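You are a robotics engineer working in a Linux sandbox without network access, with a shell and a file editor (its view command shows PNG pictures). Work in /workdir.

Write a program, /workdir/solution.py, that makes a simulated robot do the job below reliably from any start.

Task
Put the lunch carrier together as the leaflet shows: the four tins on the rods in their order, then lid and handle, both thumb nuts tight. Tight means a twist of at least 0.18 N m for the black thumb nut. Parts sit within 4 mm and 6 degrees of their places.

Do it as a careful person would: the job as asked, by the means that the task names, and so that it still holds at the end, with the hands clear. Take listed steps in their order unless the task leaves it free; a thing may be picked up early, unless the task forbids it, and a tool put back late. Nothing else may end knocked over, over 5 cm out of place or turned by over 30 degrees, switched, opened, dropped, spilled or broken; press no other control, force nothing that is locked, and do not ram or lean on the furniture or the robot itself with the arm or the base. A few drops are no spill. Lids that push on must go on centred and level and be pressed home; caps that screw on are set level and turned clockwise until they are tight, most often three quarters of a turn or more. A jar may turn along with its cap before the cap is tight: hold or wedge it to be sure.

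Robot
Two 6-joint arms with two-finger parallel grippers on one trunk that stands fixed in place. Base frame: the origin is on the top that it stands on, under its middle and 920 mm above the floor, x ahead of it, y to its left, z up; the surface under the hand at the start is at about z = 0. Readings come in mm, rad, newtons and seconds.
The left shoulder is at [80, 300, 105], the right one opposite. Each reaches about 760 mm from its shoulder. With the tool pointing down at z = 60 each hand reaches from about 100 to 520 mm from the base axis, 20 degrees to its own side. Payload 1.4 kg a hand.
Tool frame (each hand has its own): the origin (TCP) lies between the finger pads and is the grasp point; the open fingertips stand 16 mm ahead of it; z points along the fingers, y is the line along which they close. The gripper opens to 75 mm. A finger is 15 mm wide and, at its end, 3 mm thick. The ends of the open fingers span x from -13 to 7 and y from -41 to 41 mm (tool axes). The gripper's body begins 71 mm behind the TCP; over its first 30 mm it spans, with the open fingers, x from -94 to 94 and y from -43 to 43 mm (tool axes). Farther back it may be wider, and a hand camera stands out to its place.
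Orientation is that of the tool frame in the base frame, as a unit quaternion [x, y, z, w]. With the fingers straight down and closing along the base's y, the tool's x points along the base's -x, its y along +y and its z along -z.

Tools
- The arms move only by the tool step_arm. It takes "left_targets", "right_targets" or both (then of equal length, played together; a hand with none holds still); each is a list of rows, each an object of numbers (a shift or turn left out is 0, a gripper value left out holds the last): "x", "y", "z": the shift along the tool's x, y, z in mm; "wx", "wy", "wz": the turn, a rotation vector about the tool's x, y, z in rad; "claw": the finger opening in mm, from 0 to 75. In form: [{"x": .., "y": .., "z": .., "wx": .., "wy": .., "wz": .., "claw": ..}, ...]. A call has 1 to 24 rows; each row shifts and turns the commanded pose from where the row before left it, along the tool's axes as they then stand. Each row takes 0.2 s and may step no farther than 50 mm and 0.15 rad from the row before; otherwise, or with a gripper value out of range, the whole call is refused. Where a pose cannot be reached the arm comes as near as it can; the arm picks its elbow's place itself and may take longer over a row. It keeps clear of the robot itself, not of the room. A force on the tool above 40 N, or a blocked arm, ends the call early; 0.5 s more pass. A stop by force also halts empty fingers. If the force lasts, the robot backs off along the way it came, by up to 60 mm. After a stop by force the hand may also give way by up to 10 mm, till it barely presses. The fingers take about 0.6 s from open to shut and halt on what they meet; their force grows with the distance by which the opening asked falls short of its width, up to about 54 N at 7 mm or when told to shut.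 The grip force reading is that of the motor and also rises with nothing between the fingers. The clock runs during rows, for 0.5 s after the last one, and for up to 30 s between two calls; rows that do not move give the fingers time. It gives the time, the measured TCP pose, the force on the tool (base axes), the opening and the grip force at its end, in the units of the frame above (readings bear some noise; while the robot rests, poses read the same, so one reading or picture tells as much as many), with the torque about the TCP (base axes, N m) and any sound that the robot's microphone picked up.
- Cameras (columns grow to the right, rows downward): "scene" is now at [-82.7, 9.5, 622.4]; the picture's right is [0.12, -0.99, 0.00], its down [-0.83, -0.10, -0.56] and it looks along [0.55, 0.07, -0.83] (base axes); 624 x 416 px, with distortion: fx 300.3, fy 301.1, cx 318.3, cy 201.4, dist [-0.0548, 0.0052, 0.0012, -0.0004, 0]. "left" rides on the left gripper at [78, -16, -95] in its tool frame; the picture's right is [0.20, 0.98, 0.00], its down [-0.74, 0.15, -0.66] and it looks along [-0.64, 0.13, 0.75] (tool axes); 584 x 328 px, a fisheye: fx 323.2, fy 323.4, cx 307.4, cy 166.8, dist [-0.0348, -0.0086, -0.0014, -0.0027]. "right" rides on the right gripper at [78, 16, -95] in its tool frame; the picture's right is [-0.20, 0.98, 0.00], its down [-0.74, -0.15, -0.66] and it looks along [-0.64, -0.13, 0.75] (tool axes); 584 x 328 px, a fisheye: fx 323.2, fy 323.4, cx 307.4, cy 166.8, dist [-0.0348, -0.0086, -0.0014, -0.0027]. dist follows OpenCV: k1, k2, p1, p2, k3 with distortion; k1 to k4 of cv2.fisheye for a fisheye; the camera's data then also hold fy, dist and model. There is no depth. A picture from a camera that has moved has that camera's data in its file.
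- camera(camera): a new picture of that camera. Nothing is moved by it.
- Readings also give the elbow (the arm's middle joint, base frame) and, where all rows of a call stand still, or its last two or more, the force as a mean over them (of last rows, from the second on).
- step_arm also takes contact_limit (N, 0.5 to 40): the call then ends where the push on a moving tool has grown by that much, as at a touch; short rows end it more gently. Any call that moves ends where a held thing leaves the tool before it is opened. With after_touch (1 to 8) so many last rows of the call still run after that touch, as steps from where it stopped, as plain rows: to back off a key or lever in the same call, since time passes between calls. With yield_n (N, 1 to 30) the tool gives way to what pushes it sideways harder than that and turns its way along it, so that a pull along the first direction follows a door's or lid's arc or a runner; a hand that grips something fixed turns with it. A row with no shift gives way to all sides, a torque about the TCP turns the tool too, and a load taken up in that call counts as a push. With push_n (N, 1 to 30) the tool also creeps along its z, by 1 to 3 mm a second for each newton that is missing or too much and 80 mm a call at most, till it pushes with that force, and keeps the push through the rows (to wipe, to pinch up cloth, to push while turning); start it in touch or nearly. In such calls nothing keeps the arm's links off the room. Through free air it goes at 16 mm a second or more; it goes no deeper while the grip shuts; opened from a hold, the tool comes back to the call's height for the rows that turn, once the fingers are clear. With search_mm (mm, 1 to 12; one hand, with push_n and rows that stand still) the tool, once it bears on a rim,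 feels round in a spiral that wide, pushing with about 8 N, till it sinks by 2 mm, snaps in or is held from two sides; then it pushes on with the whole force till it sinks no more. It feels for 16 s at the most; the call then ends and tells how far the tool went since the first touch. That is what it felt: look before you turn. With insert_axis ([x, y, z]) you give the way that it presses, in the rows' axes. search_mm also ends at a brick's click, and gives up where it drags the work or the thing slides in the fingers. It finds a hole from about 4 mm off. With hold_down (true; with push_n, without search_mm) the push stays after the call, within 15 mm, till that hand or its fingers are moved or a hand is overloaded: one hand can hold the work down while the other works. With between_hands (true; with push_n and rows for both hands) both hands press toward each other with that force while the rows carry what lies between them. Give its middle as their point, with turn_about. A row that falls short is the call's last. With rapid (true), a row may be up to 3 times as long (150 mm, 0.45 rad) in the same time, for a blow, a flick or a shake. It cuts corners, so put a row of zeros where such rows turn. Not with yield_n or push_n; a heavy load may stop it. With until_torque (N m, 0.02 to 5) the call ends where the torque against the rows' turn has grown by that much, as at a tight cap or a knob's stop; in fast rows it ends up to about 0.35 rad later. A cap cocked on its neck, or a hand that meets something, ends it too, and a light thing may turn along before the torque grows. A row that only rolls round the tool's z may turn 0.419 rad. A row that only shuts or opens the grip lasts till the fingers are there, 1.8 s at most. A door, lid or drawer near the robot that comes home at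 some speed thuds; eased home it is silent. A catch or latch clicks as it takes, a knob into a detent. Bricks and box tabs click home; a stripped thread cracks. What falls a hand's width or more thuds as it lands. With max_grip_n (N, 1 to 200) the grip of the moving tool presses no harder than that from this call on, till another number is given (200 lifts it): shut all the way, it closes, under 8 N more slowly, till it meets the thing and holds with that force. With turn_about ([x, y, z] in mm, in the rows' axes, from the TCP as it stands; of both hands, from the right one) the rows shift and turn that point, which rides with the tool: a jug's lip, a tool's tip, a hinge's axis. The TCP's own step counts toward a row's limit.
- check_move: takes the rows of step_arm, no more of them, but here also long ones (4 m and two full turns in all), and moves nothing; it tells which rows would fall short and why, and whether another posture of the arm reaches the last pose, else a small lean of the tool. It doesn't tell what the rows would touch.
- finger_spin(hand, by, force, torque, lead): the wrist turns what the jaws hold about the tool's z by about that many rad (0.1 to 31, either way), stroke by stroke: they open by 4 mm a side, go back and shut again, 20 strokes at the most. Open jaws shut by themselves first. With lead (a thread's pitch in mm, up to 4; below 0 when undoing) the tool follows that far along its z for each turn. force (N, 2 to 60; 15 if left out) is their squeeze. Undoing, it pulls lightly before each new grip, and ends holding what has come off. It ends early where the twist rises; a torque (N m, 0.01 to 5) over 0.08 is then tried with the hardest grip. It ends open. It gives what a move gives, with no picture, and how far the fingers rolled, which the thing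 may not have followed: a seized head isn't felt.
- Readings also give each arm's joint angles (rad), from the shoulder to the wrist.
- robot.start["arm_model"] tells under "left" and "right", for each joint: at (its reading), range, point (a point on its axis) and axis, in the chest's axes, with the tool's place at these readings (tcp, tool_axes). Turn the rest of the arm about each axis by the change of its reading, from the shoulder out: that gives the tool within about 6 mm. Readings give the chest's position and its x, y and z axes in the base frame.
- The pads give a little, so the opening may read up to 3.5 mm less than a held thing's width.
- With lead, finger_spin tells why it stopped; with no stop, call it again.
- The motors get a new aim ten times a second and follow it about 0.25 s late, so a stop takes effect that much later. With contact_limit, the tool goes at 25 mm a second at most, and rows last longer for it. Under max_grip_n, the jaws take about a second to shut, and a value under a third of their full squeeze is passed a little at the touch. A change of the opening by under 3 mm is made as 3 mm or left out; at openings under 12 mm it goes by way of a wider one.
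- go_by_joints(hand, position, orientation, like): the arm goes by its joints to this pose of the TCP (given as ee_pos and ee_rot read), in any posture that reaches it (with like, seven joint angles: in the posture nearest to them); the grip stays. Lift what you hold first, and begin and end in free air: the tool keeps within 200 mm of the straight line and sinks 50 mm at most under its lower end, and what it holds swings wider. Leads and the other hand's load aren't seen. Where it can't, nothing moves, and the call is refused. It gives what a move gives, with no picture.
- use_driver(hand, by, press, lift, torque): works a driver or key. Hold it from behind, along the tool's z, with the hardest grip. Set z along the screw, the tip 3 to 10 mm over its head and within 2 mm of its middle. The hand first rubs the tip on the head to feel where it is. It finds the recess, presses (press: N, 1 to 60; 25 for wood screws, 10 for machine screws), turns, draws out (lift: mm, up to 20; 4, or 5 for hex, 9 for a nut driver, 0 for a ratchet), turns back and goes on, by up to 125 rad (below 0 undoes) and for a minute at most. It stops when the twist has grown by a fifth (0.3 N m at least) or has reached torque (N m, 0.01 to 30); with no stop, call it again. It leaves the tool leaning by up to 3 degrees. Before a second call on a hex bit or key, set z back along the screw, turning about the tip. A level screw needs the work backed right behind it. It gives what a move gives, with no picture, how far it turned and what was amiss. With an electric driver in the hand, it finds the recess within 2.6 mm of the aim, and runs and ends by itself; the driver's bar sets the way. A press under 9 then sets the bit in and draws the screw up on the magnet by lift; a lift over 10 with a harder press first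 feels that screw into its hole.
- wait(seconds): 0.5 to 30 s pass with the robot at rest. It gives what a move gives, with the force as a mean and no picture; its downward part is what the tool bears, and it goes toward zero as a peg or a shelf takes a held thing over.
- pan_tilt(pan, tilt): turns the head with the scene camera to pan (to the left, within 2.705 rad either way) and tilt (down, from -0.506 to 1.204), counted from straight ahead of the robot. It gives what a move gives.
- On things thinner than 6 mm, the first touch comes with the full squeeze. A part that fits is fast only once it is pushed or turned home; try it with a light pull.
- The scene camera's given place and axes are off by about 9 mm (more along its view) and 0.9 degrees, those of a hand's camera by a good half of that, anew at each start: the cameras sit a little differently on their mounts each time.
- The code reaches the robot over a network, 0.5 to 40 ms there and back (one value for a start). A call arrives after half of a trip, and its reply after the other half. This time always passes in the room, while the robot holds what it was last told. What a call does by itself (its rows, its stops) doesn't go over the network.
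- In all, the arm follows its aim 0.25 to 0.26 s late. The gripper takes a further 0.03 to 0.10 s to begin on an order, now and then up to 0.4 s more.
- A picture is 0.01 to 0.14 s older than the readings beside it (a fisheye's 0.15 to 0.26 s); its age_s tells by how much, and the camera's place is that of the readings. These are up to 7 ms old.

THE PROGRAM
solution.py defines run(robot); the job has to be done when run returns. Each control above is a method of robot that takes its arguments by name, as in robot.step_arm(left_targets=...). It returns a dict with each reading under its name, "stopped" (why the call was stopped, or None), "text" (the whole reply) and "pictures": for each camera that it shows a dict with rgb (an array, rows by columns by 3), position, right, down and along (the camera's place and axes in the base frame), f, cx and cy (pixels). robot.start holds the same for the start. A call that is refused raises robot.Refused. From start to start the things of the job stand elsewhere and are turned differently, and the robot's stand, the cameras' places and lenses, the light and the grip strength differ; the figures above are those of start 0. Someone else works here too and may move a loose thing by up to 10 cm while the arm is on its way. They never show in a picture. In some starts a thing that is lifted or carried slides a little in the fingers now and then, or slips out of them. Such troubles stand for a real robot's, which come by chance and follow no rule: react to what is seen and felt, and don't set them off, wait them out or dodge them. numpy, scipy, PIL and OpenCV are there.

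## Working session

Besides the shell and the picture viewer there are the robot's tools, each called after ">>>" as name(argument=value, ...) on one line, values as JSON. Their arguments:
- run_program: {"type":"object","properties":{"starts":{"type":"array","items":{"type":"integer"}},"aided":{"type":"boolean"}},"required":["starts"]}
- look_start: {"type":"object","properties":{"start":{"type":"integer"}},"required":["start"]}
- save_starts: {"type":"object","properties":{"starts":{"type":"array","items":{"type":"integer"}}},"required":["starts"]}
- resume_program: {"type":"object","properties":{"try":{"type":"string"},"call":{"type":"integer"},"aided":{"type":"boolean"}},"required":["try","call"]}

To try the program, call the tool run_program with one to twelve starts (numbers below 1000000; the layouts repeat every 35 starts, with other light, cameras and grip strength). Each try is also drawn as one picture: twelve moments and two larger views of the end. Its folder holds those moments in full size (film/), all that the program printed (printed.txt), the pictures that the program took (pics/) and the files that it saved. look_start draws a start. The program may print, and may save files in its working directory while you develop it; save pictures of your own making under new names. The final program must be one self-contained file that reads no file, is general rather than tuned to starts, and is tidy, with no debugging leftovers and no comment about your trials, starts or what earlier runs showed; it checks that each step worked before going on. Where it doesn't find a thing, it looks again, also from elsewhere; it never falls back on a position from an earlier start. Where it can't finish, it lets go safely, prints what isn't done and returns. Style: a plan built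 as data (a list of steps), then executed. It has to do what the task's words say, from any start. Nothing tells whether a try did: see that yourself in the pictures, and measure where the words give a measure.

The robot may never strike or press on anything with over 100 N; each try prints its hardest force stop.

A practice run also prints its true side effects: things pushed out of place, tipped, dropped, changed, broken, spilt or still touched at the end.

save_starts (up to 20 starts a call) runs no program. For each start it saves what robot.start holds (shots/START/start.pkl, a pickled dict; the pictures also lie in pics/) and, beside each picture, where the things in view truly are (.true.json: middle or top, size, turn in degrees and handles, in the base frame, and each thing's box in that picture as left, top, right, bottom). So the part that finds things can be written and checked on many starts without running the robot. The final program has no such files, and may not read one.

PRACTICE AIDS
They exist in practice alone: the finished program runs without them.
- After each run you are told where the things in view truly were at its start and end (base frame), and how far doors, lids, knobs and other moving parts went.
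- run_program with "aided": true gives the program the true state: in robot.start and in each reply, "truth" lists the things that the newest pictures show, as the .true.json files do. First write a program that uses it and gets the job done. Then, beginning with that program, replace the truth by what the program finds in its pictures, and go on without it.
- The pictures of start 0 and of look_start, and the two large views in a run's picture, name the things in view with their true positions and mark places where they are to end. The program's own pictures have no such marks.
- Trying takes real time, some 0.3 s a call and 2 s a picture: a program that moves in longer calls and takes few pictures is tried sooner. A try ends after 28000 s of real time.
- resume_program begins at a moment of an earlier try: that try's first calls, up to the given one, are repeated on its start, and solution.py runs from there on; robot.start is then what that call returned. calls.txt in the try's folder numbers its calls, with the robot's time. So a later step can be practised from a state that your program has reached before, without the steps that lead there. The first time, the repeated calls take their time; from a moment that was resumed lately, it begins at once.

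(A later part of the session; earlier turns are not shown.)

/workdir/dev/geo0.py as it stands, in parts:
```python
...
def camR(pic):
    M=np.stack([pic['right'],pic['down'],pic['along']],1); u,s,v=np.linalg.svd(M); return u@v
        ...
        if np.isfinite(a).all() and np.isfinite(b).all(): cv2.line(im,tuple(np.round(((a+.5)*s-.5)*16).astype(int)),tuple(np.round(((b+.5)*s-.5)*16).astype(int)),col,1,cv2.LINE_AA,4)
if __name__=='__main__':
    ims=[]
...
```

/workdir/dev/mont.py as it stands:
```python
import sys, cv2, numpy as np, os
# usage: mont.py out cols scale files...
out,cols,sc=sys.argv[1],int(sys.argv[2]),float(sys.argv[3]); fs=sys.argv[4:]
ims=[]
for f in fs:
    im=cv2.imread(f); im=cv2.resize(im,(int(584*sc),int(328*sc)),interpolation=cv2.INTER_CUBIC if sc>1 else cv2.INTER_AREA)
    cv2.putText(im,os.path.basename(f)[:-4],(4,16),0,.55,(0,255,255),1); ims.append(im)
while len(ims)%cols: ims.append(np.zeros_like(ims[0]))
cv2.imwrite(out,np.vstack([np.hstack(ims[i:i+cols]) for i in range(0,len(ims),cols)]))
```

>>> run_program(starts=[3,5,42], aided=true)

```text
start 3: the program ran to its end; ended at 616 s after 469 calls; force stops 0; side effects: none; picture: runs/005_start3/film.png
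truly, at the start (base frame, mm): lunch carrier frame middle [400.0, 87.0, 111.0], turned -151.0 degrees; blue bean tin middle [486.0, 464.0, 30.0], turned -100.0 degrees; white rice tin middle [312.0, -276.0, 30.0], turned -93.0 degrees; red stew tin middle [274.0, 504.0, 30.0], turned -103.0 degrees; green salad tin middle [355.0, 356.0, 30.0], turned -101.0 degrees; lunch carrier lid middle [492.0, -277.0, 20.0], turned -87.0 degrees; carrying handle middle [478.0, -112.0, 36.0], turned 0.0 degrees; black thumb nut middle [338.0, -98.0, 13.0], turned 90.0 degrees; black thumb nut middle [288.0, -156.0, 13.0], turned 90.0 degrees; carrier parts tray middle [412.0, -217.0, 7.0], turned -90.0 degrees; food tin tray middle [367.0, 420.0, 7.0], turned -101.0 degrees; leaflet middle [736.0, -169.0, 133.0], turned -85.0 degrees
truly, at the end (base frame, mm): lunch carrier frame middle [400.0, 87.0, 111.0], turned -151.0 degrees; blue bean tin middle [486.0, 464.0, 30.0], turned -100.0 degrees; white rice tin middle [312.0, -276.0, 30.0], turned -93.0 degrees; red stew tin middle [274.0, 504.0, 30.0], turned -103.0 degrees; green salad tin middle [355.0, 356.0, 30.0], turned -101.0 degrees; lunch carrier lid middle [492.0, -277.0, 20.0], turned -87.0 degrees; carrying handle middle [478.0, -112.0, 36.0], turned 0.0 degrees; black thumb nut middle [338.0, -98.0, 13.0], turned 90.0 degrees; black thumb nut middle [288.0, -156.0, 13.0], turned 90.0 degrees; carrier parts tray middle [412.0, -217.0, 7.0], turned -90.0 degrees; food tin tray middle [367.0, 420.0, 7.0], turned -101.0 degrees
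12 -0.3   1.04] F [3.5, 0.0, 2.2] None t 543.9
left to [292.12 265.21 182.47] err [ -3.02  -1.71 -19.67] [-0.1   0.81 -2.09] F [3.0, 0.7, 3.9] None t 548.2
left to [243.15 364.13 170.03] err [ -0.15   1.17 -19.73] [0.17 0.34 2.33] F [-1.6, -2.9, -3.4] None t 553.6
left to [313.26 405.26 159.3 ] err [  0.44  -0.86 -19.2 ] [ 0.   -1.13 -1.39] F [-4.1, -3.0, -3.0] None t 560.6
left to [368.76  37.28 317.92] err [  3.64   0.02 -15.62] [-0.98 -0.24  1.47] F [-3.6, 3.1, -4.8] None t 568.0
left to [261.15 305.89 143.74] err [  0.95   2.31 -17.84] [ 1.18 -0.54 -0.8 ] F [1.1, -1.4, 1.5] None t 575.4
left to [276.15 305.89 143.74] err [ -3.45   0.11 -20.44] [ 0.45  0.67 -0.27] F [-2.6, -0.3, -2.3] None t 578.1
left to [261.15 305.89 143.74] err [  2.65   0.41 -18.14] [ 0.59 -0.23  0.48] F [3.1, -0.2, 1.7] None t 578.9
left to [246.15 305.89 143.74] err [  3.25   1.31 -18.74] [ 0.65 -0.15  1.13] F [2.5, -0.3, 1.5] None t 581.6
left to [261.15 305.89 143.74] err [ -3.05   0.31 -19.24] [ 0.44  0.67 -0.11] F [-3.6, -0.5, -3.3] None t 582.3
left to [261.15 320.89 143.74] err [ -1.65  -0.29 -20.04] [0.38 0.69 1.36] F [-3.4, -2.5, -2.9] None t 585.1
left to [261.15 305.89 143.74] err [ -1.15   0.71 -18.84] [ 0.35  0.26 -0.68] F [3.5, 1.3, 1.9] None t 585.8
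left to [261.15 290.89 143.74] err [ -0.45  -1.29 -18.64] [ 0.02  0.13 -0.85] F [2.5, 1.5, 1.8] None t 588.6
left to [261.15 305.89 143.74] err [ -0.65  -1.09 -19.74] [0.04 0.56 1.51] F [-3.9, -1.8, -3.0] None t 589.3
left to [300. 400. 300.] err [ -2.8  -0.3 -20. ] [-0.47  0.64  1.57] F [-0.8, -2.0, -4.0] None t 594.2
left to [300. 400. 300.] err [ -2.4   0.1 -18.9] [-0.22  0.46  0.92] F [-0.4, -1.4, -3.9] None t 596.0
left to [300. 400. 300.] err [ -2.2  -0.3 -19. ] [-0.35  0.59  0.87] F [0.6, -1.1, 0.9] None t 597.9
left to [300. 400. 300.] err [ -2.    0.  -18.5] [-0.22  0.46  0.92] F [-1.3, -1.0, -1.1] None t 599.9
left to [300. 400. 300.] err [ -1.9  -0.5 -18.5] [-0.22  0.46  0.92] F [-0.1, -0.1, 1.6] None t 601.8
left to [300. 400. 300.] err [ -2.   -0.3 -18.5] [-0.22  0.46  0.92] F [0.5, 0.0, 1.4] None t 603.9
left to [330. 130. 330.] err [ -2.3   0.3 -20.7] [0.04 0.93 0.82] F [-1.9, 1.4, -4.0] None t 606.0
right to [ 200. -100.  350.] err [  7.7 -19.3 -19.3] [-2.69  0.8   0.86] F [0.0, -1.0, -4.2] None t 608.4
left to [330. 130. 330.] err [ -0.3  -1.5 -18.2] [-0.05  0.58  0.83] F [-0.8, 0.0, -1.7] None t 612.3
left to [330. 130. 330.] err [  2.8  -0.3 -17.8] [-0.32 -0.03  0.99] F [-1.6, -0.6, -4.0] None t 616.3

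start 5: the program ran to its end; ended at 631 s after 470 calls; force stops 0; side effects: none; picture: runs/005_start5/film.png
truly, at the start (base frame, mm): lunch carrier frame middle [355.0, 94.0, 111.0], turned -6.0 degrees; blue bean tin middle [500.0, 483.0, 30.0], turned -84.0 degrees; white rice tin middle [271.0, -277.0, 30.0], turned -102.0 degrees; red stew tin middle [284.0, 464.0, 30.0], turned -87.0 degrees; green salad tin middle [403.0, 344.0, 30.0], turned -85.0 degrees; lunch carrier lid middle [448.0, -306.0, 20.0], turned -96.0 degrees; carrying handle middle [460.0, -141.0, 36.0], turned -9.0 degrees; black thumb nut middle [324.0, -105.0, 13.0], turned 81.0 degrees; black thumb nut middle [265.0, -154.0, 13.0], turned 81.0 degrees; carrier parts tray middle [379.0, -234.0, 7.0], turned -99.0 degrees; food tin tray middle [398.0, 409.0, 7.0], turned -85.0 degrees; leaflet middle [780.0, -171.0, 133.0], turned -92.0 degrees
truly, at the end (base frame, mm): lunch carrier frame middle [355.0, 94.0, 111.0], turned -6.0 degrees; blue bean tin middle [500.0, 483.0, 30.0], turned -84.0 degrees; white rice tin middle [271.0, -277.0, 30.0], turned -102.0 degrees; red stew tin middle [284.0, 464.0, 30.0], turned -87.0 degrees; green salad tin middle [403.0, 344.0, 30.0], turned -85.0 degrees; lunch carrier lid middle [448.0, -306.0, 20.0], turned -96.0 degrees; carrying handle middle [460.0, -141.0, 36.0], turned -9.0 degrees; black thumb nut middle [324.0, -105.0, 13.0], turned 81.0 degrees; black thumb nut middle [265.0, -154.0, 13.0], turned 81.0 degrees; carrier parts tray middle [379.0, -234.0, 7.0], turned -99.0 degrees; food tin tray middle [398.0, 409.0, 7.0], turned -85.0 degrees
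  0.52 -1.93] F [2.2, 1.0, 3.1] None t 556.1
left to [243.15 364.13 170.03] err [  0.55   1.37 -21.93] [0.36 0.06 1.99] F [-0.9, -2.9, -3.2] None t 561.5
left to [313.26 405.26 159.3 ] err [  1.74  -1.36 -20.7 ] [ 0.41 -1.26 -1.52] F [-3.7, -2.2, -1.7] None t 568.5
left to [368.76  37.28 317.92] err [  1.44  -1.58 -17.92] [-0.97 -0.43  1.45] F [-3.8, 4.5, -5.9] None t 575.9
left to [244.49 407.32 294.47] err [  2.41   0.28 -19.97] [ 1.6  -0.99 -0.8 ] F [1.3, -1.6, -4.3] None t 584.2
left to [297.74 320.04 139.54] err [ -1.74  -4.74 -17.74] [-1.26  0.36  0.75] F [-0.8, -0.3, 1.3] None t 590.4
left to [312.74 320.04 139.54] err [ -2.74  -2.44 -21.14] [-0.37  0.16 -0.7 ] F [-3.8, -0.2, -1.9] None t 593.1
left to [297.74 320.04 139.54] err [  4.46  -0.34 -19.64] [-0.08 -0.55  0.31] F [5.0, 0.6, 1.9] None t 593.9
left to [282.74 320.04 139.54] err [  5.56   1.76 -19.14] [ 0.42 -0.6   0.65] F [2.3, 0.6, 0.9] None t 596.7
left to [297.74 320.04 139.54] err [ -2.24  -0.04 -20.04] [ 0.06  0.14 -0.48] F [-3.7, -1.1, -2.8] None t 597.4
left to [297.74 335.04 139.54] err [  0.76   0.16 -20.54] [0.59 0.01 0.85] F [-2.9, -2.5, -4.1] None t 600.2
left to [297.74 320.04 139.54] err [ -0.94  -0.94 -19.94] [ 0.02  0.11 -0.83] F [3.4, 2.2, 1.9] None t 600.9
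left to [297.74 305.04 139.54] err [ -1.24  -2.34 -19.94] [-0.3   0.12 -1.03] F [3.1, 2.3, 2.1] None t 603.7
left to [297.74 320.04 139.54] err [  2.16   0.26 -19.54] [ 0.53 -0.34  0.88] F [-3.5, -2.7, -3.1] None t 604.4
left to [300. 400. 300.] err [  4.   -1.9 -16.8] [ 0.32 -1.39 -1.47] F [-2.0, -1.7, -4.6] None t 608.4
left to [300. 400. 300.] err [  1.8  -0.8 -17.3] [ 0.25 -0.85 -0.47] F [-0.4, -0.3, -2.6] None t 610.1
left to [300. 400. 300.] err [  2.   -1.2 -17.3] [ 0.37 -0.68 -0.56] F [0.6, 0.6, 1.0] None t 612.1
left to [300. 400. 300.] err [  1.8  -0.7 -17.3] [ 0.34 -0.72 -0.43] F [-0.3, -0.4, -1.5] None t 614.0
left to [300. 400. 300.] err [  1.9  -1.2 -17.4] [ 0.37 -0.68 -0.56] F [0.7, 0.5, -0.3] None t 616.0
left to [300. 400. 300.] err [  1.9  -1.1 -17.4] [ 0.37 -0.68 -0.56] F [0.2, 0.4, 0.0] None t 618.2
left to [330. 130. 330.] err [ -4.1  -3.  -23.1] [-0.04  0.53  0.45] F [-1.8, 3.3, -5.9] None t 620.5
right to [ 200. -100.  350.] err [  9.5 -19.2 -22.5] [-2.88  0.7   0.78] F [1.9, -0.1, 2.7] None t 623.0
left to [330. 130. 330.] err [ -2.5  -3.1 -21.7] [-0.06  0.27  0.35] F [-0.9, 1.1, -1.2] None t 627.1
left to [330. 130. 330.] err [  2.   -0.6 -18.5] [ 0.   -0.88  0.77] F [2.7, -1.1, 3.4] None t 631.1

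start 42: the program ran to its end; ended at 634 s after 469 calls; force stops 0; side effects: none; picture: runs/005_start42/film.png
truly, at the start (base frame, mm): lunch carrier frame middle [406.0, 222.0, 111.0], turned 40.0 degrees; blue bean tin middle [443.0, 594.0, 30.0], turned -87.0 degrees; white rice tin middle [249.0, -159.0, 30.0], turned -101.0 degrees; red stew tin middle [227.0, 587.0, 30.0], turned -90.0 degrees; green salad tin middle [339.0, 460.0, 30.0], turned -88.0 degrees; lunch carrier lid middle [427.0, -183.0, 20.0], turned -95.0 degrees; carrying handle middle [434.0, -17.0, 36.0], turned -8.0 degrees; black thumb nut middle [297.0, 14.0, 13.0], turned 82.0 degrees; black thumb nut middle [240.0, -36.0, 13.0], turned 82.0 degrees; carrier parts tray middle [356.0, -113.0, 7.0], turned -98.0 degrees; food tin tray middle [337.0, 525.0, 7.0], turned -88.0 degrees; leaflet middle [702.0, -7.0, 133.0], turned -83.0 degrees
truly, at the end (base frame, mm): lunch carrier frame middle [406.0, 222.0, 111.0], turned 40.0 degrees; blue bean tin middle [443.0, 594.0, 30.0], turned -87.0 degrees; white rice tin middle [249.0, -159.0, 30.0], turned -101.0 degrees; red stew tin middle [227.0, 587.0, 30.0], turned -90.0 degrees; green salad tin middle [339.0, 460.0, 30.0], turned -88.0 degrees; lunch carrier lid middle [456.0, -137.0, 20.0], turned -93.0 degrees; carrying handle middle [434.0, -17.0, 36.0], turned -8.0 degrees; black thumb nut middle [297.0, 14.0, 13.0], turned 82.0 degrees; black thumb nut middle [240.0, -36.0, 13.0], turned 82.0 degrees; carrier parts tray middle [356.0, -113.0, 7.0], turned -98.0 degrees
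truly, parts that move: brown carton left wall turns from 90 (shut) to 0 (open) degrees: 2 at the start, 2 to 2 on the way, 2 at the end; brown carton left top flap turns from 90 (shut) to 0 (open) degrees: 0 at the start, 0 to 0 on the way, 0 at the end; brown carton front top flap turns from 90 (shut) to 0 (open) degrees: 0 at the start, 0 to 0 on the way, 0 at the end; brown carton left bottom flap turns from 90 (shut) to 0 (open) degrees: 0 at the start, 0 to 0 on the way, 0 at the end
 562.4
left to [357.96 524.32 171.31] err [ 2.04 -2.52 -1.01] [-0.26 -0.73 -1.31] F [-4.5, -1.7, -3.0] None t 567.6
left to [350.41 459.   147.6 ] err [1.49 1.3  1.2 ] [ 0.12 -1.17  2.12] F [-2.5, -0.2, -3.4] None t 574.0
left to [332.65 317.19 257.31] err [-2.65  0.51 -3.41] [ 1.59  0.29 -0.74] F [2.3, 2.9, 2.4] None t 579.3
left to [321.53 562.2  320.24] err [-1.03 -4.6   0.36] [-0.12 -0.56 -1.44] F [-1.8, -4.2, -4.8] None t 583.7
left to [300.99 508.35 257.55] err [-1.19 -3.75 -1.55] [-1.78 -0.43  1.19] F [3.2, 3.3, 3.5] None t 588.9
left to [325.65 504.62 214.85] err [2.65 1.38 0.85] [ 0.33 -1.2  -1.63] F [-6.0, -1.7, -4.1] None t 592.7
left to [340.65 504.62 214.85] err [ 1.25 -0.12  0.45] [-0.03 -1.21 -0.75] F [-4.5, -3.2, -3.5] None t 595.5
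left to [325.65 504.62 214.85] err [ 1.35 -1.32 -0.45] [-0.39 -0.56  0.45] F [4.2, 2.1, 2.7] None t 596.3
left to [310.65 504.62 214.85] err [-1.55 -2.02 -1.25] [-0.54  0.21  0.73] F [5.1, 2.7, 4.1] None t 599.1
left to [325.65 504.62 214.85] err [-2.05 -0.22 -0.45] [-0.19 -0.33 -0.44] F [-5.1, -2.5, -3.7] None t 599.9
left to [325.65 519.62 214.85] err [-0.55 -0.42  0.55] [ 0.3  -0.72  0.75] F [-4.0, -4.9, -4.3] None t 602.7
left to [325.65 504.62 214.85] err [ 0.75  0.38 -0.85] [-0.27 -0.43 -0.71] F [4.1, 3.9, 3.7] None t 603.4
left to [325.65 489.62 214.85] err [ 0.25 -0.92 -0.85] [-0.48 -0.45 -0.85] F [4.3, 3.7, 3.4] None t 606.2
left to [325.65 504.62 214.85] err [-0.75 -1.22  0.25] [-0.06 -0.64  0.7 ] F [-4.7, -3.5, -4.0] None t 607.0
left to [300. 400. 300.] err [-4.6  0.2 -1.8] [ 0.57  0.72 -0.77] F [0.5, 1.2, 3.0] None t 610.4
left to [300. 400. 300.] err [-3.9 -0.4 -1.9] [ 0.15  0.35 -0.07] F [1.5, 2.2, 4.0] None t 612.1
left to [300. 400. 300.] err [-3.9 -2.  -1.2] [-0.01  0.21 -0.26] F [-1.0, 0.0, -1.0] None t 614.1
left to [300. 400. 300.] err [-4.  -1.8 -1.2] [ 0.06  0.22 -0.12] F [-0.5, 0.8, 0.6] None t 616.1
left to [300. 400. 300.] err [-4.1 -1.5 -1.1] [ 0.02  0.21 -0.01] F [-0.8, 0.5, 0.1] None t 618.1
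left to [300. 400. 300.] err [-3.9 -1.9 -1.1] [ 0.06  0.22 -0.12] F [0.3, -0.3, 1.7] None t 620.3
left to [330. 130. 330.] err [-3.1  0.6 -0.9] [-0.22  0.36  0.78] F [-2.2, 2.2, -5.4] None t 622.6
right to [ 200. -100.  350.] err [  9.4 -18.6 -20.6] [-2.65  0.47  0.52] F [0.0, -1.5, -4.3] None t 625.1
left to [330. 130. 330.] err [-1.3 -0.9  0.1] [-0.07  0.01  0.49] F [-2.7, 2.1, -6.0] None t 629.3
left to [330. 130. 330.] err [ 2.2 -0.7  2. ] [-0.43 -0.57  0.7 ] F [-1.4, -1.8, -1.3] None t 633.8
```

```bash
ls /workdir/runs
```

```text
002_start1
004_start0
005_start3
005_start42
005_start5
```

```bash
cd /workdir; head -12 runs/005_start3/printed.txt | cut -c1-150; echo; head -12 runs/005_start42/printed.txt| cut -c1-150; echo; grep -n right runs/005_start3/printed.txt | tail -12 | cut -c1-150; python3 - <<'E'
import pickle
L=pickle.load(open('runs/005_start42/log.pkl','rb'))
print(L[0]['last']['text']); print(L[-1]['last']['text'][:200]); print(L[-1]['pictures']['scene']['position'])
E
python3 dev/mont.py dev/m1.png 3 1.1 $(ls runs/005_start3/pics/*.png | tail -n 6)
```

```text
left to [399.6 296.2 175. ] err [  1.4   0.4 -19.4] [ 0.   -0.69  0.  ] F [-3.6, 0.2, -1.8] None t 0.9
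left to [350. 330. 300.] err [ -5.4   0.  -21.1] [0.17 1.02 1.27] F [1.1, -0.7, 3.5] None t 2.7
right to [ 399.7 -296.9  175. ] err [  2.3   0.5 -20.7] [-0.   -0.69  0.11] F [-7.8, -0.4, -4.0] None t 3.6
right to [ 350. -330.  300.] err [ -5.7  -0.9 -22.6] [-0.03  1.17 -0.98] F [1.6, 1.3, 4.6] None t 5.3
left to [300. 400. 300.] err [  2.   -0.6 -17. ] [ 0.35 -0.79 -0.81] F [2.3, 1.9, 2.7] None t 6.4
right to [ 273.26 -274.69  250.93] err [  0.64   0.39 -18.63] [-0.44 -0.75  1.67] F [1.1, -2.5, 1.9] None t 9.4
right to [ 414.2  -536.48  263.49] err [  0.2   -3.62 -18.79] [-1.32 -0.29 -0.73] F [-3.2, 5.0, -4.0] None t 13.5
right to [ 350.13 -529.53  199.89] err [ -2.23   4.13 -23.89] [ 1.87  0.03 -0.54] F [4.3, -2.5, 1.8] None t 18.5
right to [ 255.18 -201.55  199.01] err [ -0.38   0.35 -21.01] [ 0.24 -0.6   0.44] F [-2.0, -2.0, -2.7] None t 23.0
right to [ 250.07 -448.12  179.6 ] err [ -3.07  -2.08 -23.3 ] [-1.    0.28  0.85] F [-1.9, 3.2, -3.2] None t 28.2
right to [ 473.49 -258.97  181.95] err [ -5.99   0.77 -22.15] [ 0.96  0.71 -0.93] F [-1.2, -0.5, 0.1] None t 34.5
right to [227.4  -50.45 182.  ] err [ -2.4   -7.85 -26.3 ] [-1.79 -0.41  1.15] F [4.3, 0.1, 1.5] None t 39.7

left to [308.7 296.8 175. ] err [ 4.  -0.4 -1.1] [ 0.12 -1.49  0.01] F [-5.0, 0.5, -3.2] None t 0.9
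left to [350. 330. 300.] err [-3.8 -1.3 -1.4] [-0.    0.91  0.36] F [2.0, 0.4, 4.4] None t 2.9
right to [ 399.9 -296.4  175. ] err [  1.7   0.1 -19.2] [-0.  -0.8 -0. ] F [-7.1, 0.2, -3.7] None t 3.8
right to [ 350. -330.  300.] err [ -4.5  -1.3 -22.3] [ 0.08  1.06 -0.94] F [2.6, -0.1, 3.9] None t 5.6
left to [300. 400. 300.] err [2.  0.4 2.6] [ 0.44 -0.67 -0.77] F [2.4, 1.4, 3.2] None t 6.7
right to [ 273.26 -274.69  250.93] err [  1.14   0.59 -19.23] [-0.36 -0.82  1.7 ] F [2.3, -2.6, 3.1] None t 9.7
right to [ 414.2  -536.48  263.49] err [ -0.4   -3.72 -22.29] [-0.93 -0.46 -0.85] F [-3.1, 6.0, -4.1] None t 14.0
right to [ 350.13 -529.53  199.89] err [ -2.13   4.93 -23.69] [ 2.18 -0.18 -0.56] F [4.5, -3.3, 2.8] None t 19.0
right to [ 255.18 -201.55  199.01] err [  2.12   0.15 -20.41] [ 0.23 -0.96  0.46] F [-2.0, -2.1, -4.6] None t 23.6
right to [ 250.07 -448.12  179.6 ] err [ -2.07  -2.78 -22.4 ] [-1.16 -0.03  0.92] F [-2.4, 3.4, -2.9] None t 28.9
right to [ 473.49 -258.97  181.95] err [ -5.69   0.37 -22.45] [ 1.    0.71 -1.09] F [-5.6, -1.5, -3.7] None t 35.3
right to [227.4  -50.45 182.  ] err [ -3.    -6.35 -25.4 ] [-1.95 -0.8   1.12] F [4.2, 1.2, 1.9] None t 40.5

86:right to [ 366.49 -393.91  251.76] err [ 10.31 -21.99  -7.06] [-2.41  0.19  0.38] F [-3.5, 3.4, -3.9] None t 282.9
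87:right to [ 366.49 -378.91  251.76] err [ 10.71 -19.89  -7.46] [-1.47  0.36  0.78] F [3.4, -4.4, 4.7] None t 285.6
88:right to [ 366.49 -393.91  251.76] err [ 13.01 -21.99  -6.46] [-2.38 -0.14 -0.55] F [-4.5, 3.6, -5.0] None t 286.3
89:right to [ 366.49 -408.91  251.76] err [ 14.51 -22.79  -6.36] [-2.83 -0.   -0.63] F [-3.7, 3.7, -4.8] None t 289.1
90:right to [ 366.49 -393.91  251.76] err [ 10.01 -20.39  -8.46] [-1.94  0.63  0.56] F [4.0, -3.9, 3.8] None t 289.8
91:right to [ 350. -330.  300.] err [  9.3 -14.7 -10.8] [-0.62  0.8   0.03] F [2.0, -1.2, 4.5] None t 293.6
92:right to [ 350. -330.  300.] err [  9.6 -17.6 -10.3] [-1.56  0.8  -0.05] F [0.1, 0.3, -1.7] None t 295.3
93:right to [ 350. -330.  300.] err [  9.6 -19.  -10.1] [-1.48  0.66 -0.27] F [-0.6, 1.1, -3.0] None t 297.2
94:right to [ 350. -330.  300.] err [  9.7 -18.  -10.5] [-1.41  0.66 -0.12] F [3.7, -0.3, 4.6] None t 299.2
95:right to [ 350. -330.  300.] err [  9.7 -18.7 -10.3] [-1.38  0.66 -0.23] F [0.4, 1.5, -0.6] None t 301.1
96:right to [ 350. -330.  300.] err [  9.4 -18.4 -10.4] [-1.38  0.66 -0.23] F [-2.2, 0.6, -3.5] None t 303.4
189:right to [ 200. -100.  350.] err [  7.7 -19.3 -19.3] [-2.69  0.8   0.86] F [0.0, -1.0, -4.2] None t 608.4
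time_s: 11.7
left_ee_pos: [301.5, 400.5, 302.2]
left_ee_rot: [-0.157, 0.93, 0.057, 0.326]
left_force: [1.6, 0.9, 3.3]
left_mean force: [2.0, 1.13, 3.04]
left_torque: [0.09, -0.07, -0.06]
left_opening: 75.1
left_gripper_force: 0.0
left_joint angles: [-0.414, -0.272, 0.0, 1.407, 1.332, 1.525, -0.061]
left_elbow: [13.0, 279.3, 359.1]
right_ee_pos: [274.9, -273.9, 231.9]
right_ee_rot: [0.604, 0.74, 0.161, 0.248]
right_force: [1.4, -1.0, 2.5]
right_mean force: [1.5, -2.0, 2.7]
right_torque: [0.0, -0.06, 0.08]
right_opening: 75.1
right_gripper_force: 0.2
right_joint angles: [-0.049, -0.63, 0.0, 1.948, 1.225, 1.606, 1.309]
right_elbow: [-75.9, -293.1, 317.9]
chest position: [-0.2, 0.0, 104.9]
chest axes: [[1.0, 0.0, 0.0], [0.0, 1.0, 0.0], [0.0, 0.0, 1.0]]
head pan, tilt: [0.12, 1.0]
time_s: 633.8
left_ee_pos: [332.2, 129.3, 332.0]
left_ee_rot: [0.764, 0.446, 0.005, 0.467]
left_force: [-1.4, -1.8, -1.3]
left_mean force: [0.26, -1.72, 1.01]
left_torque: [0.01, -0.06, 0.1]
left_open
[-84.    9.1 621. ]
```

View /workdir/dev/m1.png

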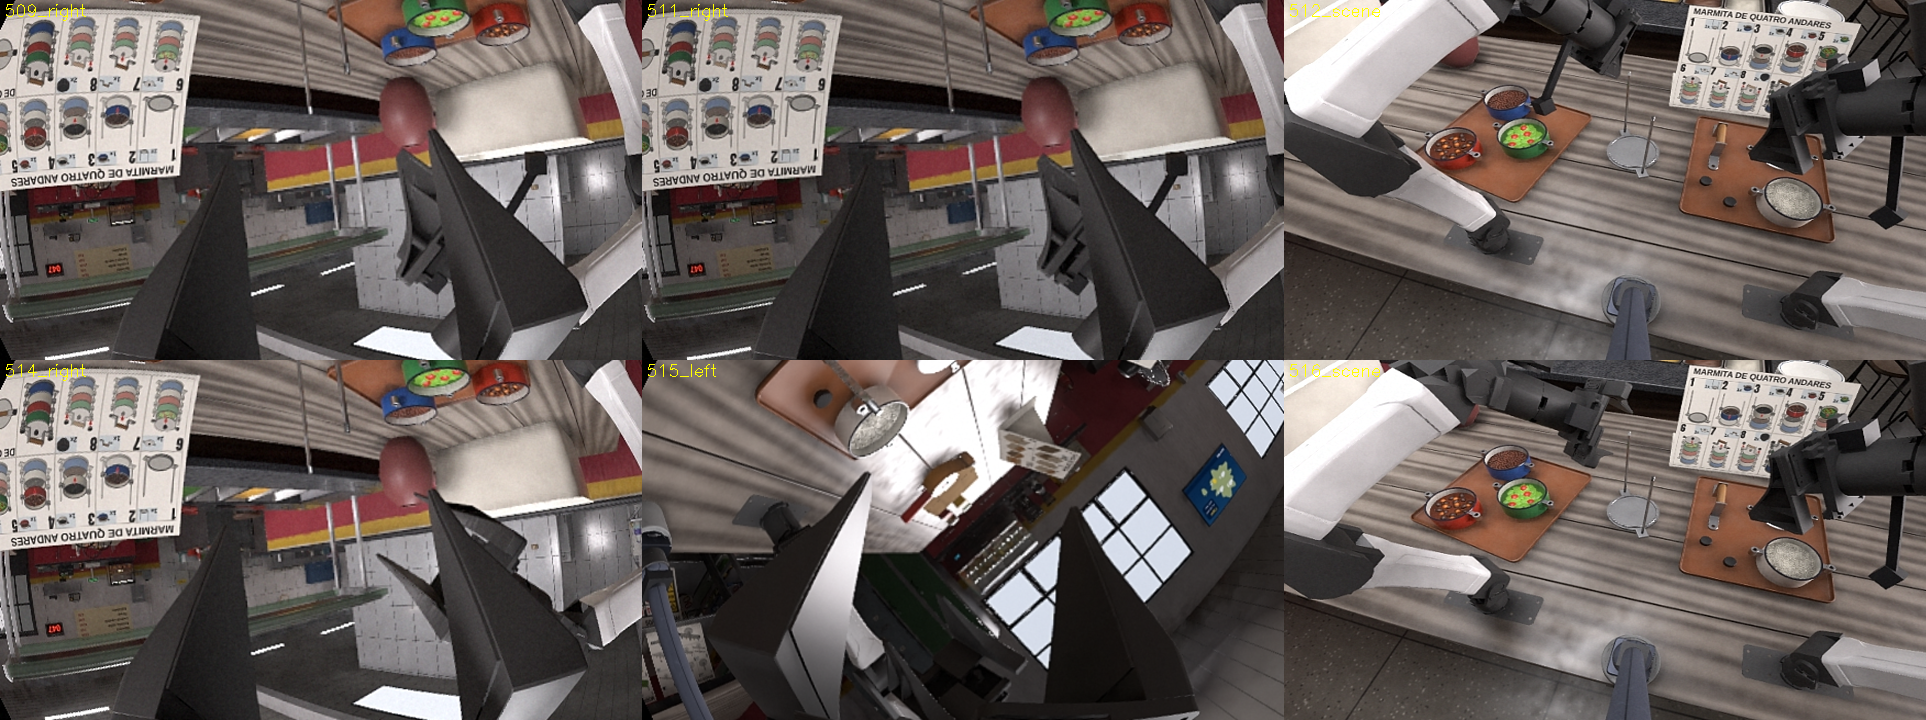

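```bash
cd /workdir; cat > dev/sfm.py <<'E'
import numpy as np, cv2, pickle, math, sys, time
from scipy.spatial.transform import Rotation as Rot
import scipy.sparse as sp, scipy.sparse.linalg as spl
from geo0 import *
def rays(pic,uv):
    x=(uv[:,0]-pic['cx'])/pic['f']; y=(uv[:,1]-pic['cy'])/pic['fy']; d=np.hypot(x,y); th=d.copy(); k=pic['dist']
    for _ in range(12):
        t2=th*th; th=d/(1+t2*(k[0]+t2*(k[1]+t2*(k[2]+t2*k[3]))))
    s=np.sin(th)/np.maximum(d,1e-9); return np.stack([x*s,y*s,np.cos(th)],1)
def skew(v):
    S=np.zeros(v.shape[:-1]+(3,3)); S[...,0,1]=-v[...,2];S[...,0,2]=v[...,1];S[...,1,0]=v[...,2];S[...,1,2]=-v[...,0];S[...,2,0]=-v[...,1];S[...,2,1]=v[...,0]; return S
def features(pics):
    G=np.stack([cv2.cvtColor(p['rgb'],cv2.COLOR_RGB2GRAY) for p in pics])
    med=np.percentile(G,50,axis=0); mask=(cv2.GaussianBlur(med,(0,0),1.5)<45).astype(np.uint8)
    mask[:90]=0
    n,lab=cv2.connectedComponents(mask); 
    sift=cv2.SIFT_create(1500,contrastThreshold=0.015,enable_precise_upscale=True)
    left=pics[0]['hand']=='left'
    m=np.full(G[0].shape,255,np.uint8)
    polyL=[[(205,90),(232,95),(205,328),(130,328),(50,250)],[(375,120),(405,120),(500,240),(520,328),(280,328),(290,295),(350,295)]]
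    for P in polyL:
        P=np.array(P); 
        if not left: P=np.stack([612-P[:,0],P[:,1]-8],1)
        cv2.fillPoly(m,[P.astype(np.int32)],0)
    m[295:]=0; m=cv2.erode(m,np.ones((13,13),np.uint8))
    F=[]
    for p,g in zip(pics,G):
        g=(255*(g/255.)**.7).astype(np.uint8)
        k,d=sift.detectAndCompute(g,m); uv=np.array([x.pt for x in k]); sz=np.array([x.size for x in k])
        b=rays(p,uv); ok=(np.hypot(uv[:,0]-p['cx'],uv[:,1]-p['cy'])<310)&(sz<9)
        d=np.sqrt(d/d.sum(1,keepdims=True))
        F.append((uv[ok],b[ok],d[ok].astype(np.float32)))
    return F
def match(F,Rs,cs,tol):
    M={}
    for i in range(len(F)):
        for j in range(i):
            if Rs[i][:,2]@Rs[j][:,2]<.4: continue
            S=F[i][2]@F[j][2].T
            a=S.argmax(1); bk=S.argmax(0); s1=S.max(1); S[np.arange(len(a)),a]=0; s2=S.max(1)
            ok=(bk[a]==np.arange(len(a)))&(np.sqrt(np.maximum(2-2*s1,0))<.78*np.sqrt(np.maximum(2-2*s2,0)))
            ii=np.nonzero(ok)[0]; jj=a[ii]
            u=F[i][1][ii]@Rs[i].T; v=F[j][1][jj]@Rs[j].T; t=cs[j]-cs[i]
            if np.linalg.norm(t)<15: e=np.linalg.norm(u-v,axis=1)*.3
            else:
                t=t/np.linalg.norm(t); e=np.abs(np.cross(u,v)@t)/np.maximum(np.linalg.norm(np.cross(t,u),axis=1),.2)
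                e[(u-v)@t<-tol]=1
            k=e<tol
            if k.sum()>=6 and k.mean()>.3: M[i,j]=(ii[k],jj[k])
    return M
def refine_pairs(F,M,R0,c0,its=15):
    n=len(F); Rs=R0.copy(); cs=c0.copy()
    I=np.concatenate([np.full(len(m[0]),i) for (i,j),m in M.items()]); J=np.concatenate([np.full(len(m[0]),j) for (i,j),m in M.items()])
    A=np.concatenate([F[i][1][m[0]] for (i,j),m in M.items()]); B=np.concatenate([F[j][1][m[1]] for (i,j),m in M.items()])
    k=np.linalg.norm(c0[I]-c0[J],axis=1)>40; I,J,A,B=I[k],J[k],A[k],B[k]
    for it in range(its):
        u=np.einsum('nij,nj->ni',Rs[I],A); v=np.einsum('nij,nj->ni',Rs[J],B); t=cs[J]-cs[I]; L=np.linalg.norm(t,axis=1,keepdims=True); t=t/L
        nrm=np.sqrt((np.cross(t,u)**2).sum(1)+(np.cross(t,v)**2).sum(1))+.05
        uv=np.cross(u,v); e=(uv*t).sum(1)
        Ju=np.cross(u,np.cross(v,t)); Jv=np.cross(v,np.cross(t,u)); Jt=(uv-e[:,None]*t)/L
        e=e/nrm; sc=max(.0015,.04*.65**it); w=1/(1+(e/sc)**2)/nrm/sc
        rows=np.repeat(np.arange(len(e)),12); cols=np.concatenate([6*I[:,None]+np.arange(6),6*J[:,None]+np.arange(6)],1).ravel()
        Jm=sp.csr_matrix(((np.concatenate([Ju,-Jt,Jv,Jt],1)*w[:,None]).ravel(),(rows,cols)),shape=(len(e),6*n))
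        pw=np.tile([1/.05]*3+[1/5.]*3,n); d=np.concatenate([Rot.from_matrix(Rs@R0.transpose(0,2,1)).as_rotvec(),cs-c0],1).ravel()
        x=-np.linalg.solve((Jm.T@Jm).toarray()+np.diag(pw**2),Jm.T@(e*nrm*w)+pw**2*d).reshape(n,6)
        Rs=Rot.from_rotvec(x[:,:3]).as_matrix()@Rs; cs=cs+x[:,3:]
    print('pairs',len(e),'median px',np.median(np.abs(e))*323)
    return Rs,cs
def tracks(F,M):
    par={}
    def find(x):
        while par.setdefault(x,x)!=x: par[x]=par[par[x]]; x=par[x]
        return x
    for (i,j),(a,b) in M.items():
        for x,y in zip(a,b): par[find((i,x))]=find((j,y))
    T={}
    for x in list(par): T.setdefault(find(x),[]).append(x)
    return [t for t in T.values() if len(t)>=3 and len({i for i,_ in t})==len(t)]
def ba(F,T,Rs,cs,R0,c0,its=14):
    n=len(F); I=np.array([i for t in T for i,_ in t]); K=np.array([k for k,t in enumerate(T) for _ in t]); B=np.array([F[i][1][a] for t in T for i,a in t]); m=len(T)
    u=np.einsum('nij,nj->ni',Rs[I],B); o=cs.mean(0)
    # homogeneous points: direction d (unit) and inverse depth rho from o
    X=np.zeros((m,4))
    P=np.eye(3)-u[:,:,None]*u[:,None,:]; Q=np.concatenate([P,-np.einsum('nij,nj->ni',P,(cs[I]-o)/300)[:,:,None]],2)
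    H=np.zeros((m,4,4)); np.add.at(H,K,Q.transpose(0,2,1)@Q); X=np.linalg.eigh(H)[1][:,:,0]
    sg=np.zeros(m); np.add.at(sg,K,((X[K,:3]-X[K,3:]*(cs[I]-o)/300)*u).sum(1)); X*=np.sign(sg)[:,None]
    for it in range(its):
        u=np.einsum('nij,nj->ni',Rs[I],B); cc=(cs[I]-o)/300
        v=X[K,:3]-X[K,3:]*cc; L=np.linalg.norm(v,axis=1); v=v/L[:,None]; r=v-u; P=(np.eye(3)-v[:,:,None]*v[:,None,:])/L[:,None,None]
        Jp=np.concatenate([P,-np.einsum('nij,nj->ni',P,cc)[:,:,None]],2); Jc=np.concatenate([skew(u),-P*X[K,3][:,None,None]/300],2)
        e=np.linalg.norm(r,axis=1); sc=max(.0015,.006*.7**it); w=1/(1+(e/sc)**2)/.001
        Jp*=w[:,None,None]; Jc*=w[:,None,None]; r*=w[:,None]
        V=np.zeros((m,4,4)); np.add.at(V,K,Jp.transpose(0,2,1)@Jp); V+=1e6*X[:,:,None]*X[:,None,:]+10*np.eye(4); Vi=np.linalg.inv(V)
        gp=np.zeros((m,4)); np.add.at(gp,K,np.einsum('nij,ni->nj',Jp,r))
        U=np.zeros((n,6,6)); np.add.at(U,I,Jc.transpose(0,2,1)@Jc); gc=np.zeros((n,6)); np.add.at(gc,I,np.einsum('nij,ni->nj',Jc,r))
        Wb=Jc.transpose(0,2,1)@Jp
        W=sp.coo_matrix((Wb.ravel(),(np.repeat(6*I[:,None]+np.arange(6),4).ravel(),np.tile(4*K[:,None]+np.arange(4),6).ravel())),shape=(6*n,4*m)).tocsr()
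        Vs=sp.bsr_matrix((Vi,np.arange(m),np.arange(m+1)))
        S=sp.block_diag(list(U)).toarray()-(W@Vs@W.T).toarray(); g=gc.ravel()-W@(Vs@gp.ravel())
        pw=np.tile([1/.1]*3+[1/10.]*3,n); d=np.concatenate([Rot.from_matrix(Rs@R0.transpose(0,2,1)).as_rotvec(),cs-c0],1).ravel()
        x=-np.linalg.solve(S+np.diag(pw**2),g+pw**2*d)
        X-=(Vs@(gp.ravel()+W.T@x)).reshape(m,4); X/=np.linalg.norm(X,axis=1,keepdims=True); x=x.reshape(n,6)
        Rs=Rot.from_rotvec(x[:,:3]).as_matrix()@Rs; cs=cs+x[:,3:]
    print('ba obs',len(e),'pts',m,'median px',np.median(e)*323)
    return Rs,cs,S,o+300*X[:,:3]/X[:,3:],np.bincount(I,e<.003,n)
if __name__=='__main__':
  for run in sys.argv[1:]:
    L=pickle.load(open(f'runs/{run}/log.pkl','rb'))
    for h in ('left','right'):
        E=[l for l in L if l['cam']==h and l['tag'] in('cal','rep')]
        pics=[dict(l['pictures'][h],hand=h) for l in E]; t=time.time()
        F=features(pics); R0=np.array([camR(p) for p in pics]); c0=np.array([p['position'] for p in pics])
        M=match(F,R0,c0,.12); Rs,cs=refine_pairs(F,M,R0,c0)
        M=match(F,Rs,cs,.012); Rs,cs=refine_pairs(F,M,R0,c0,20); M=match(F,Rs,cs,.005)
        Rs,cs,S,X,cnt=ba(F,tracks(F,M),Rs,cs,R0,c0); print(cnt.astype(int),time.time()-t)
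        pickle.dump(dict(Rs=Rs,cs=cs,S=S,X=X,cnt=cnt,R0=R0,c0=c0,last=[l['last'] for l in E],tag=[l['tag'] for l in E]),open(f'dev/sfm_{run}_{h}.pkl','wb'))
E
cd /workdir; PYTHONPATH=dev python3 dev/sfm.py 005_start3 005_start5 005_start42
```

```text
Traceback (most recent call last):
  File "/workdir/dev/sfm.py", line 1, in <module>
    import numpy as np, cv2, pickle, math, sys, time
ModuleNotFoundError: No module named 'cv2'
```

```bash
cd /workdir; echo $PYTHONPATH; python3 dev/sfm.py 005_start3 005_start5 005_start42
```

```text
pairs 32360 median px 0.24991404418428625
pairs 26002 median px 0.18029907535003709
ba obs 15331 pts 3002 median px 0.18743926169148553
[140 157 212  74 158 203 220 161 284 275 290 287 303 157 125 152  34  98  67 123  89 483 521 519 492 530 269 355  62  10 141  34 159 124 384 427 383 384 418 186 120  87 104  83 132 109 203 172 173
 189 173 158 253 137 143 119 249 151  82 246 170 173 152 176 160] 9.564472436904907
pairs 65392 median px 0.24829742482962747
pairs 52473 median px 0.17079173861836455
ba obs 14413 pts 2520 median px 0.2044460528612625
[ 97  90  82 111  35 249   5  35 119 122 109 122 105 132 121  62 140 170 183 162 120 177 187 193 192 175 190 140 128 118 209 309 146  52 394 390 395 431 400 165 109 129 125 107 172 267  31 273 293
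 292 305 291  95 121 280  74 181  84 193 227 319 298 314 316 317] 10.978174686431885
pairs 36532 median px 0.3318171217060905
pairs 27284 median px 0.20253182573917572
ba obs 15002 pts 3018 median px 0.22683130710564167
[101 146 174 137 101 174  83 125 273 289 300 319 278 176 140 182 128 116 181 133  44 199 248 232 260 235 168 266 205 290  84   9  88  31 187 174 178 183 196   9 251 133  92 293 124 150 119 346 303
 337 326 329  15 103 116 163 148 100 209  56 325 333 316 325 345] 14.877104043960571
pairs 44512 median px 0.26037789418164337
pairs 34323 median px 0.16538375085112902
ba obs 13524 pts 2647 median px 0.19116121171759198
[124 107  86 102  40 168   5  55  95  97 114 100 105 110 177  63 123 165 172 214  82 231 202 205 183 197 185 124 117 102 230 280 123  69 368 333 359 373 364 173  81 159  47  85 151 211 272 158 159
 156 163 172 232  89 122 249  83 149  76  91 388 396 407 406 364] 9.224180221557617
pairs 43570 median px 0.3239495985382896
pairs 34243 median px 0.21487438642133683
ba obs 18616 pts 3419 median px 0.21608526426233227
[168  31 185  97 190 105 176 238 439 395 416 426 436 127  53 144 123 229 130 126 360 334 325 345 364 364 265 170 200 257 108  85 186 232 352 348 345 355 344  74  38 116 140 293 118  62 199 426 438
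 417 425 423  30 258 150  50 148 292 101 273 322 313 322 308 297] 11.820104598999023
pairs 45667 median px 0.2196741413546967
pairs 37375 median px 0.16503072933784754
ba obs 15700 pts 2917 median px 0.18834506682284038
[ 79 112 103 158  36 267  20  87 117  99 121 127 109 147 113  99  69 269 157 202  56 228 228 236 246 243 256 166 141  88 243 341 264  92 475 475 465 467 480 199 177 159  78 167 196 280 300 204 185
 204 200 204 229  91  80 270 112 212 126 132 437 435 437 435 458] 10.726014614105225
```

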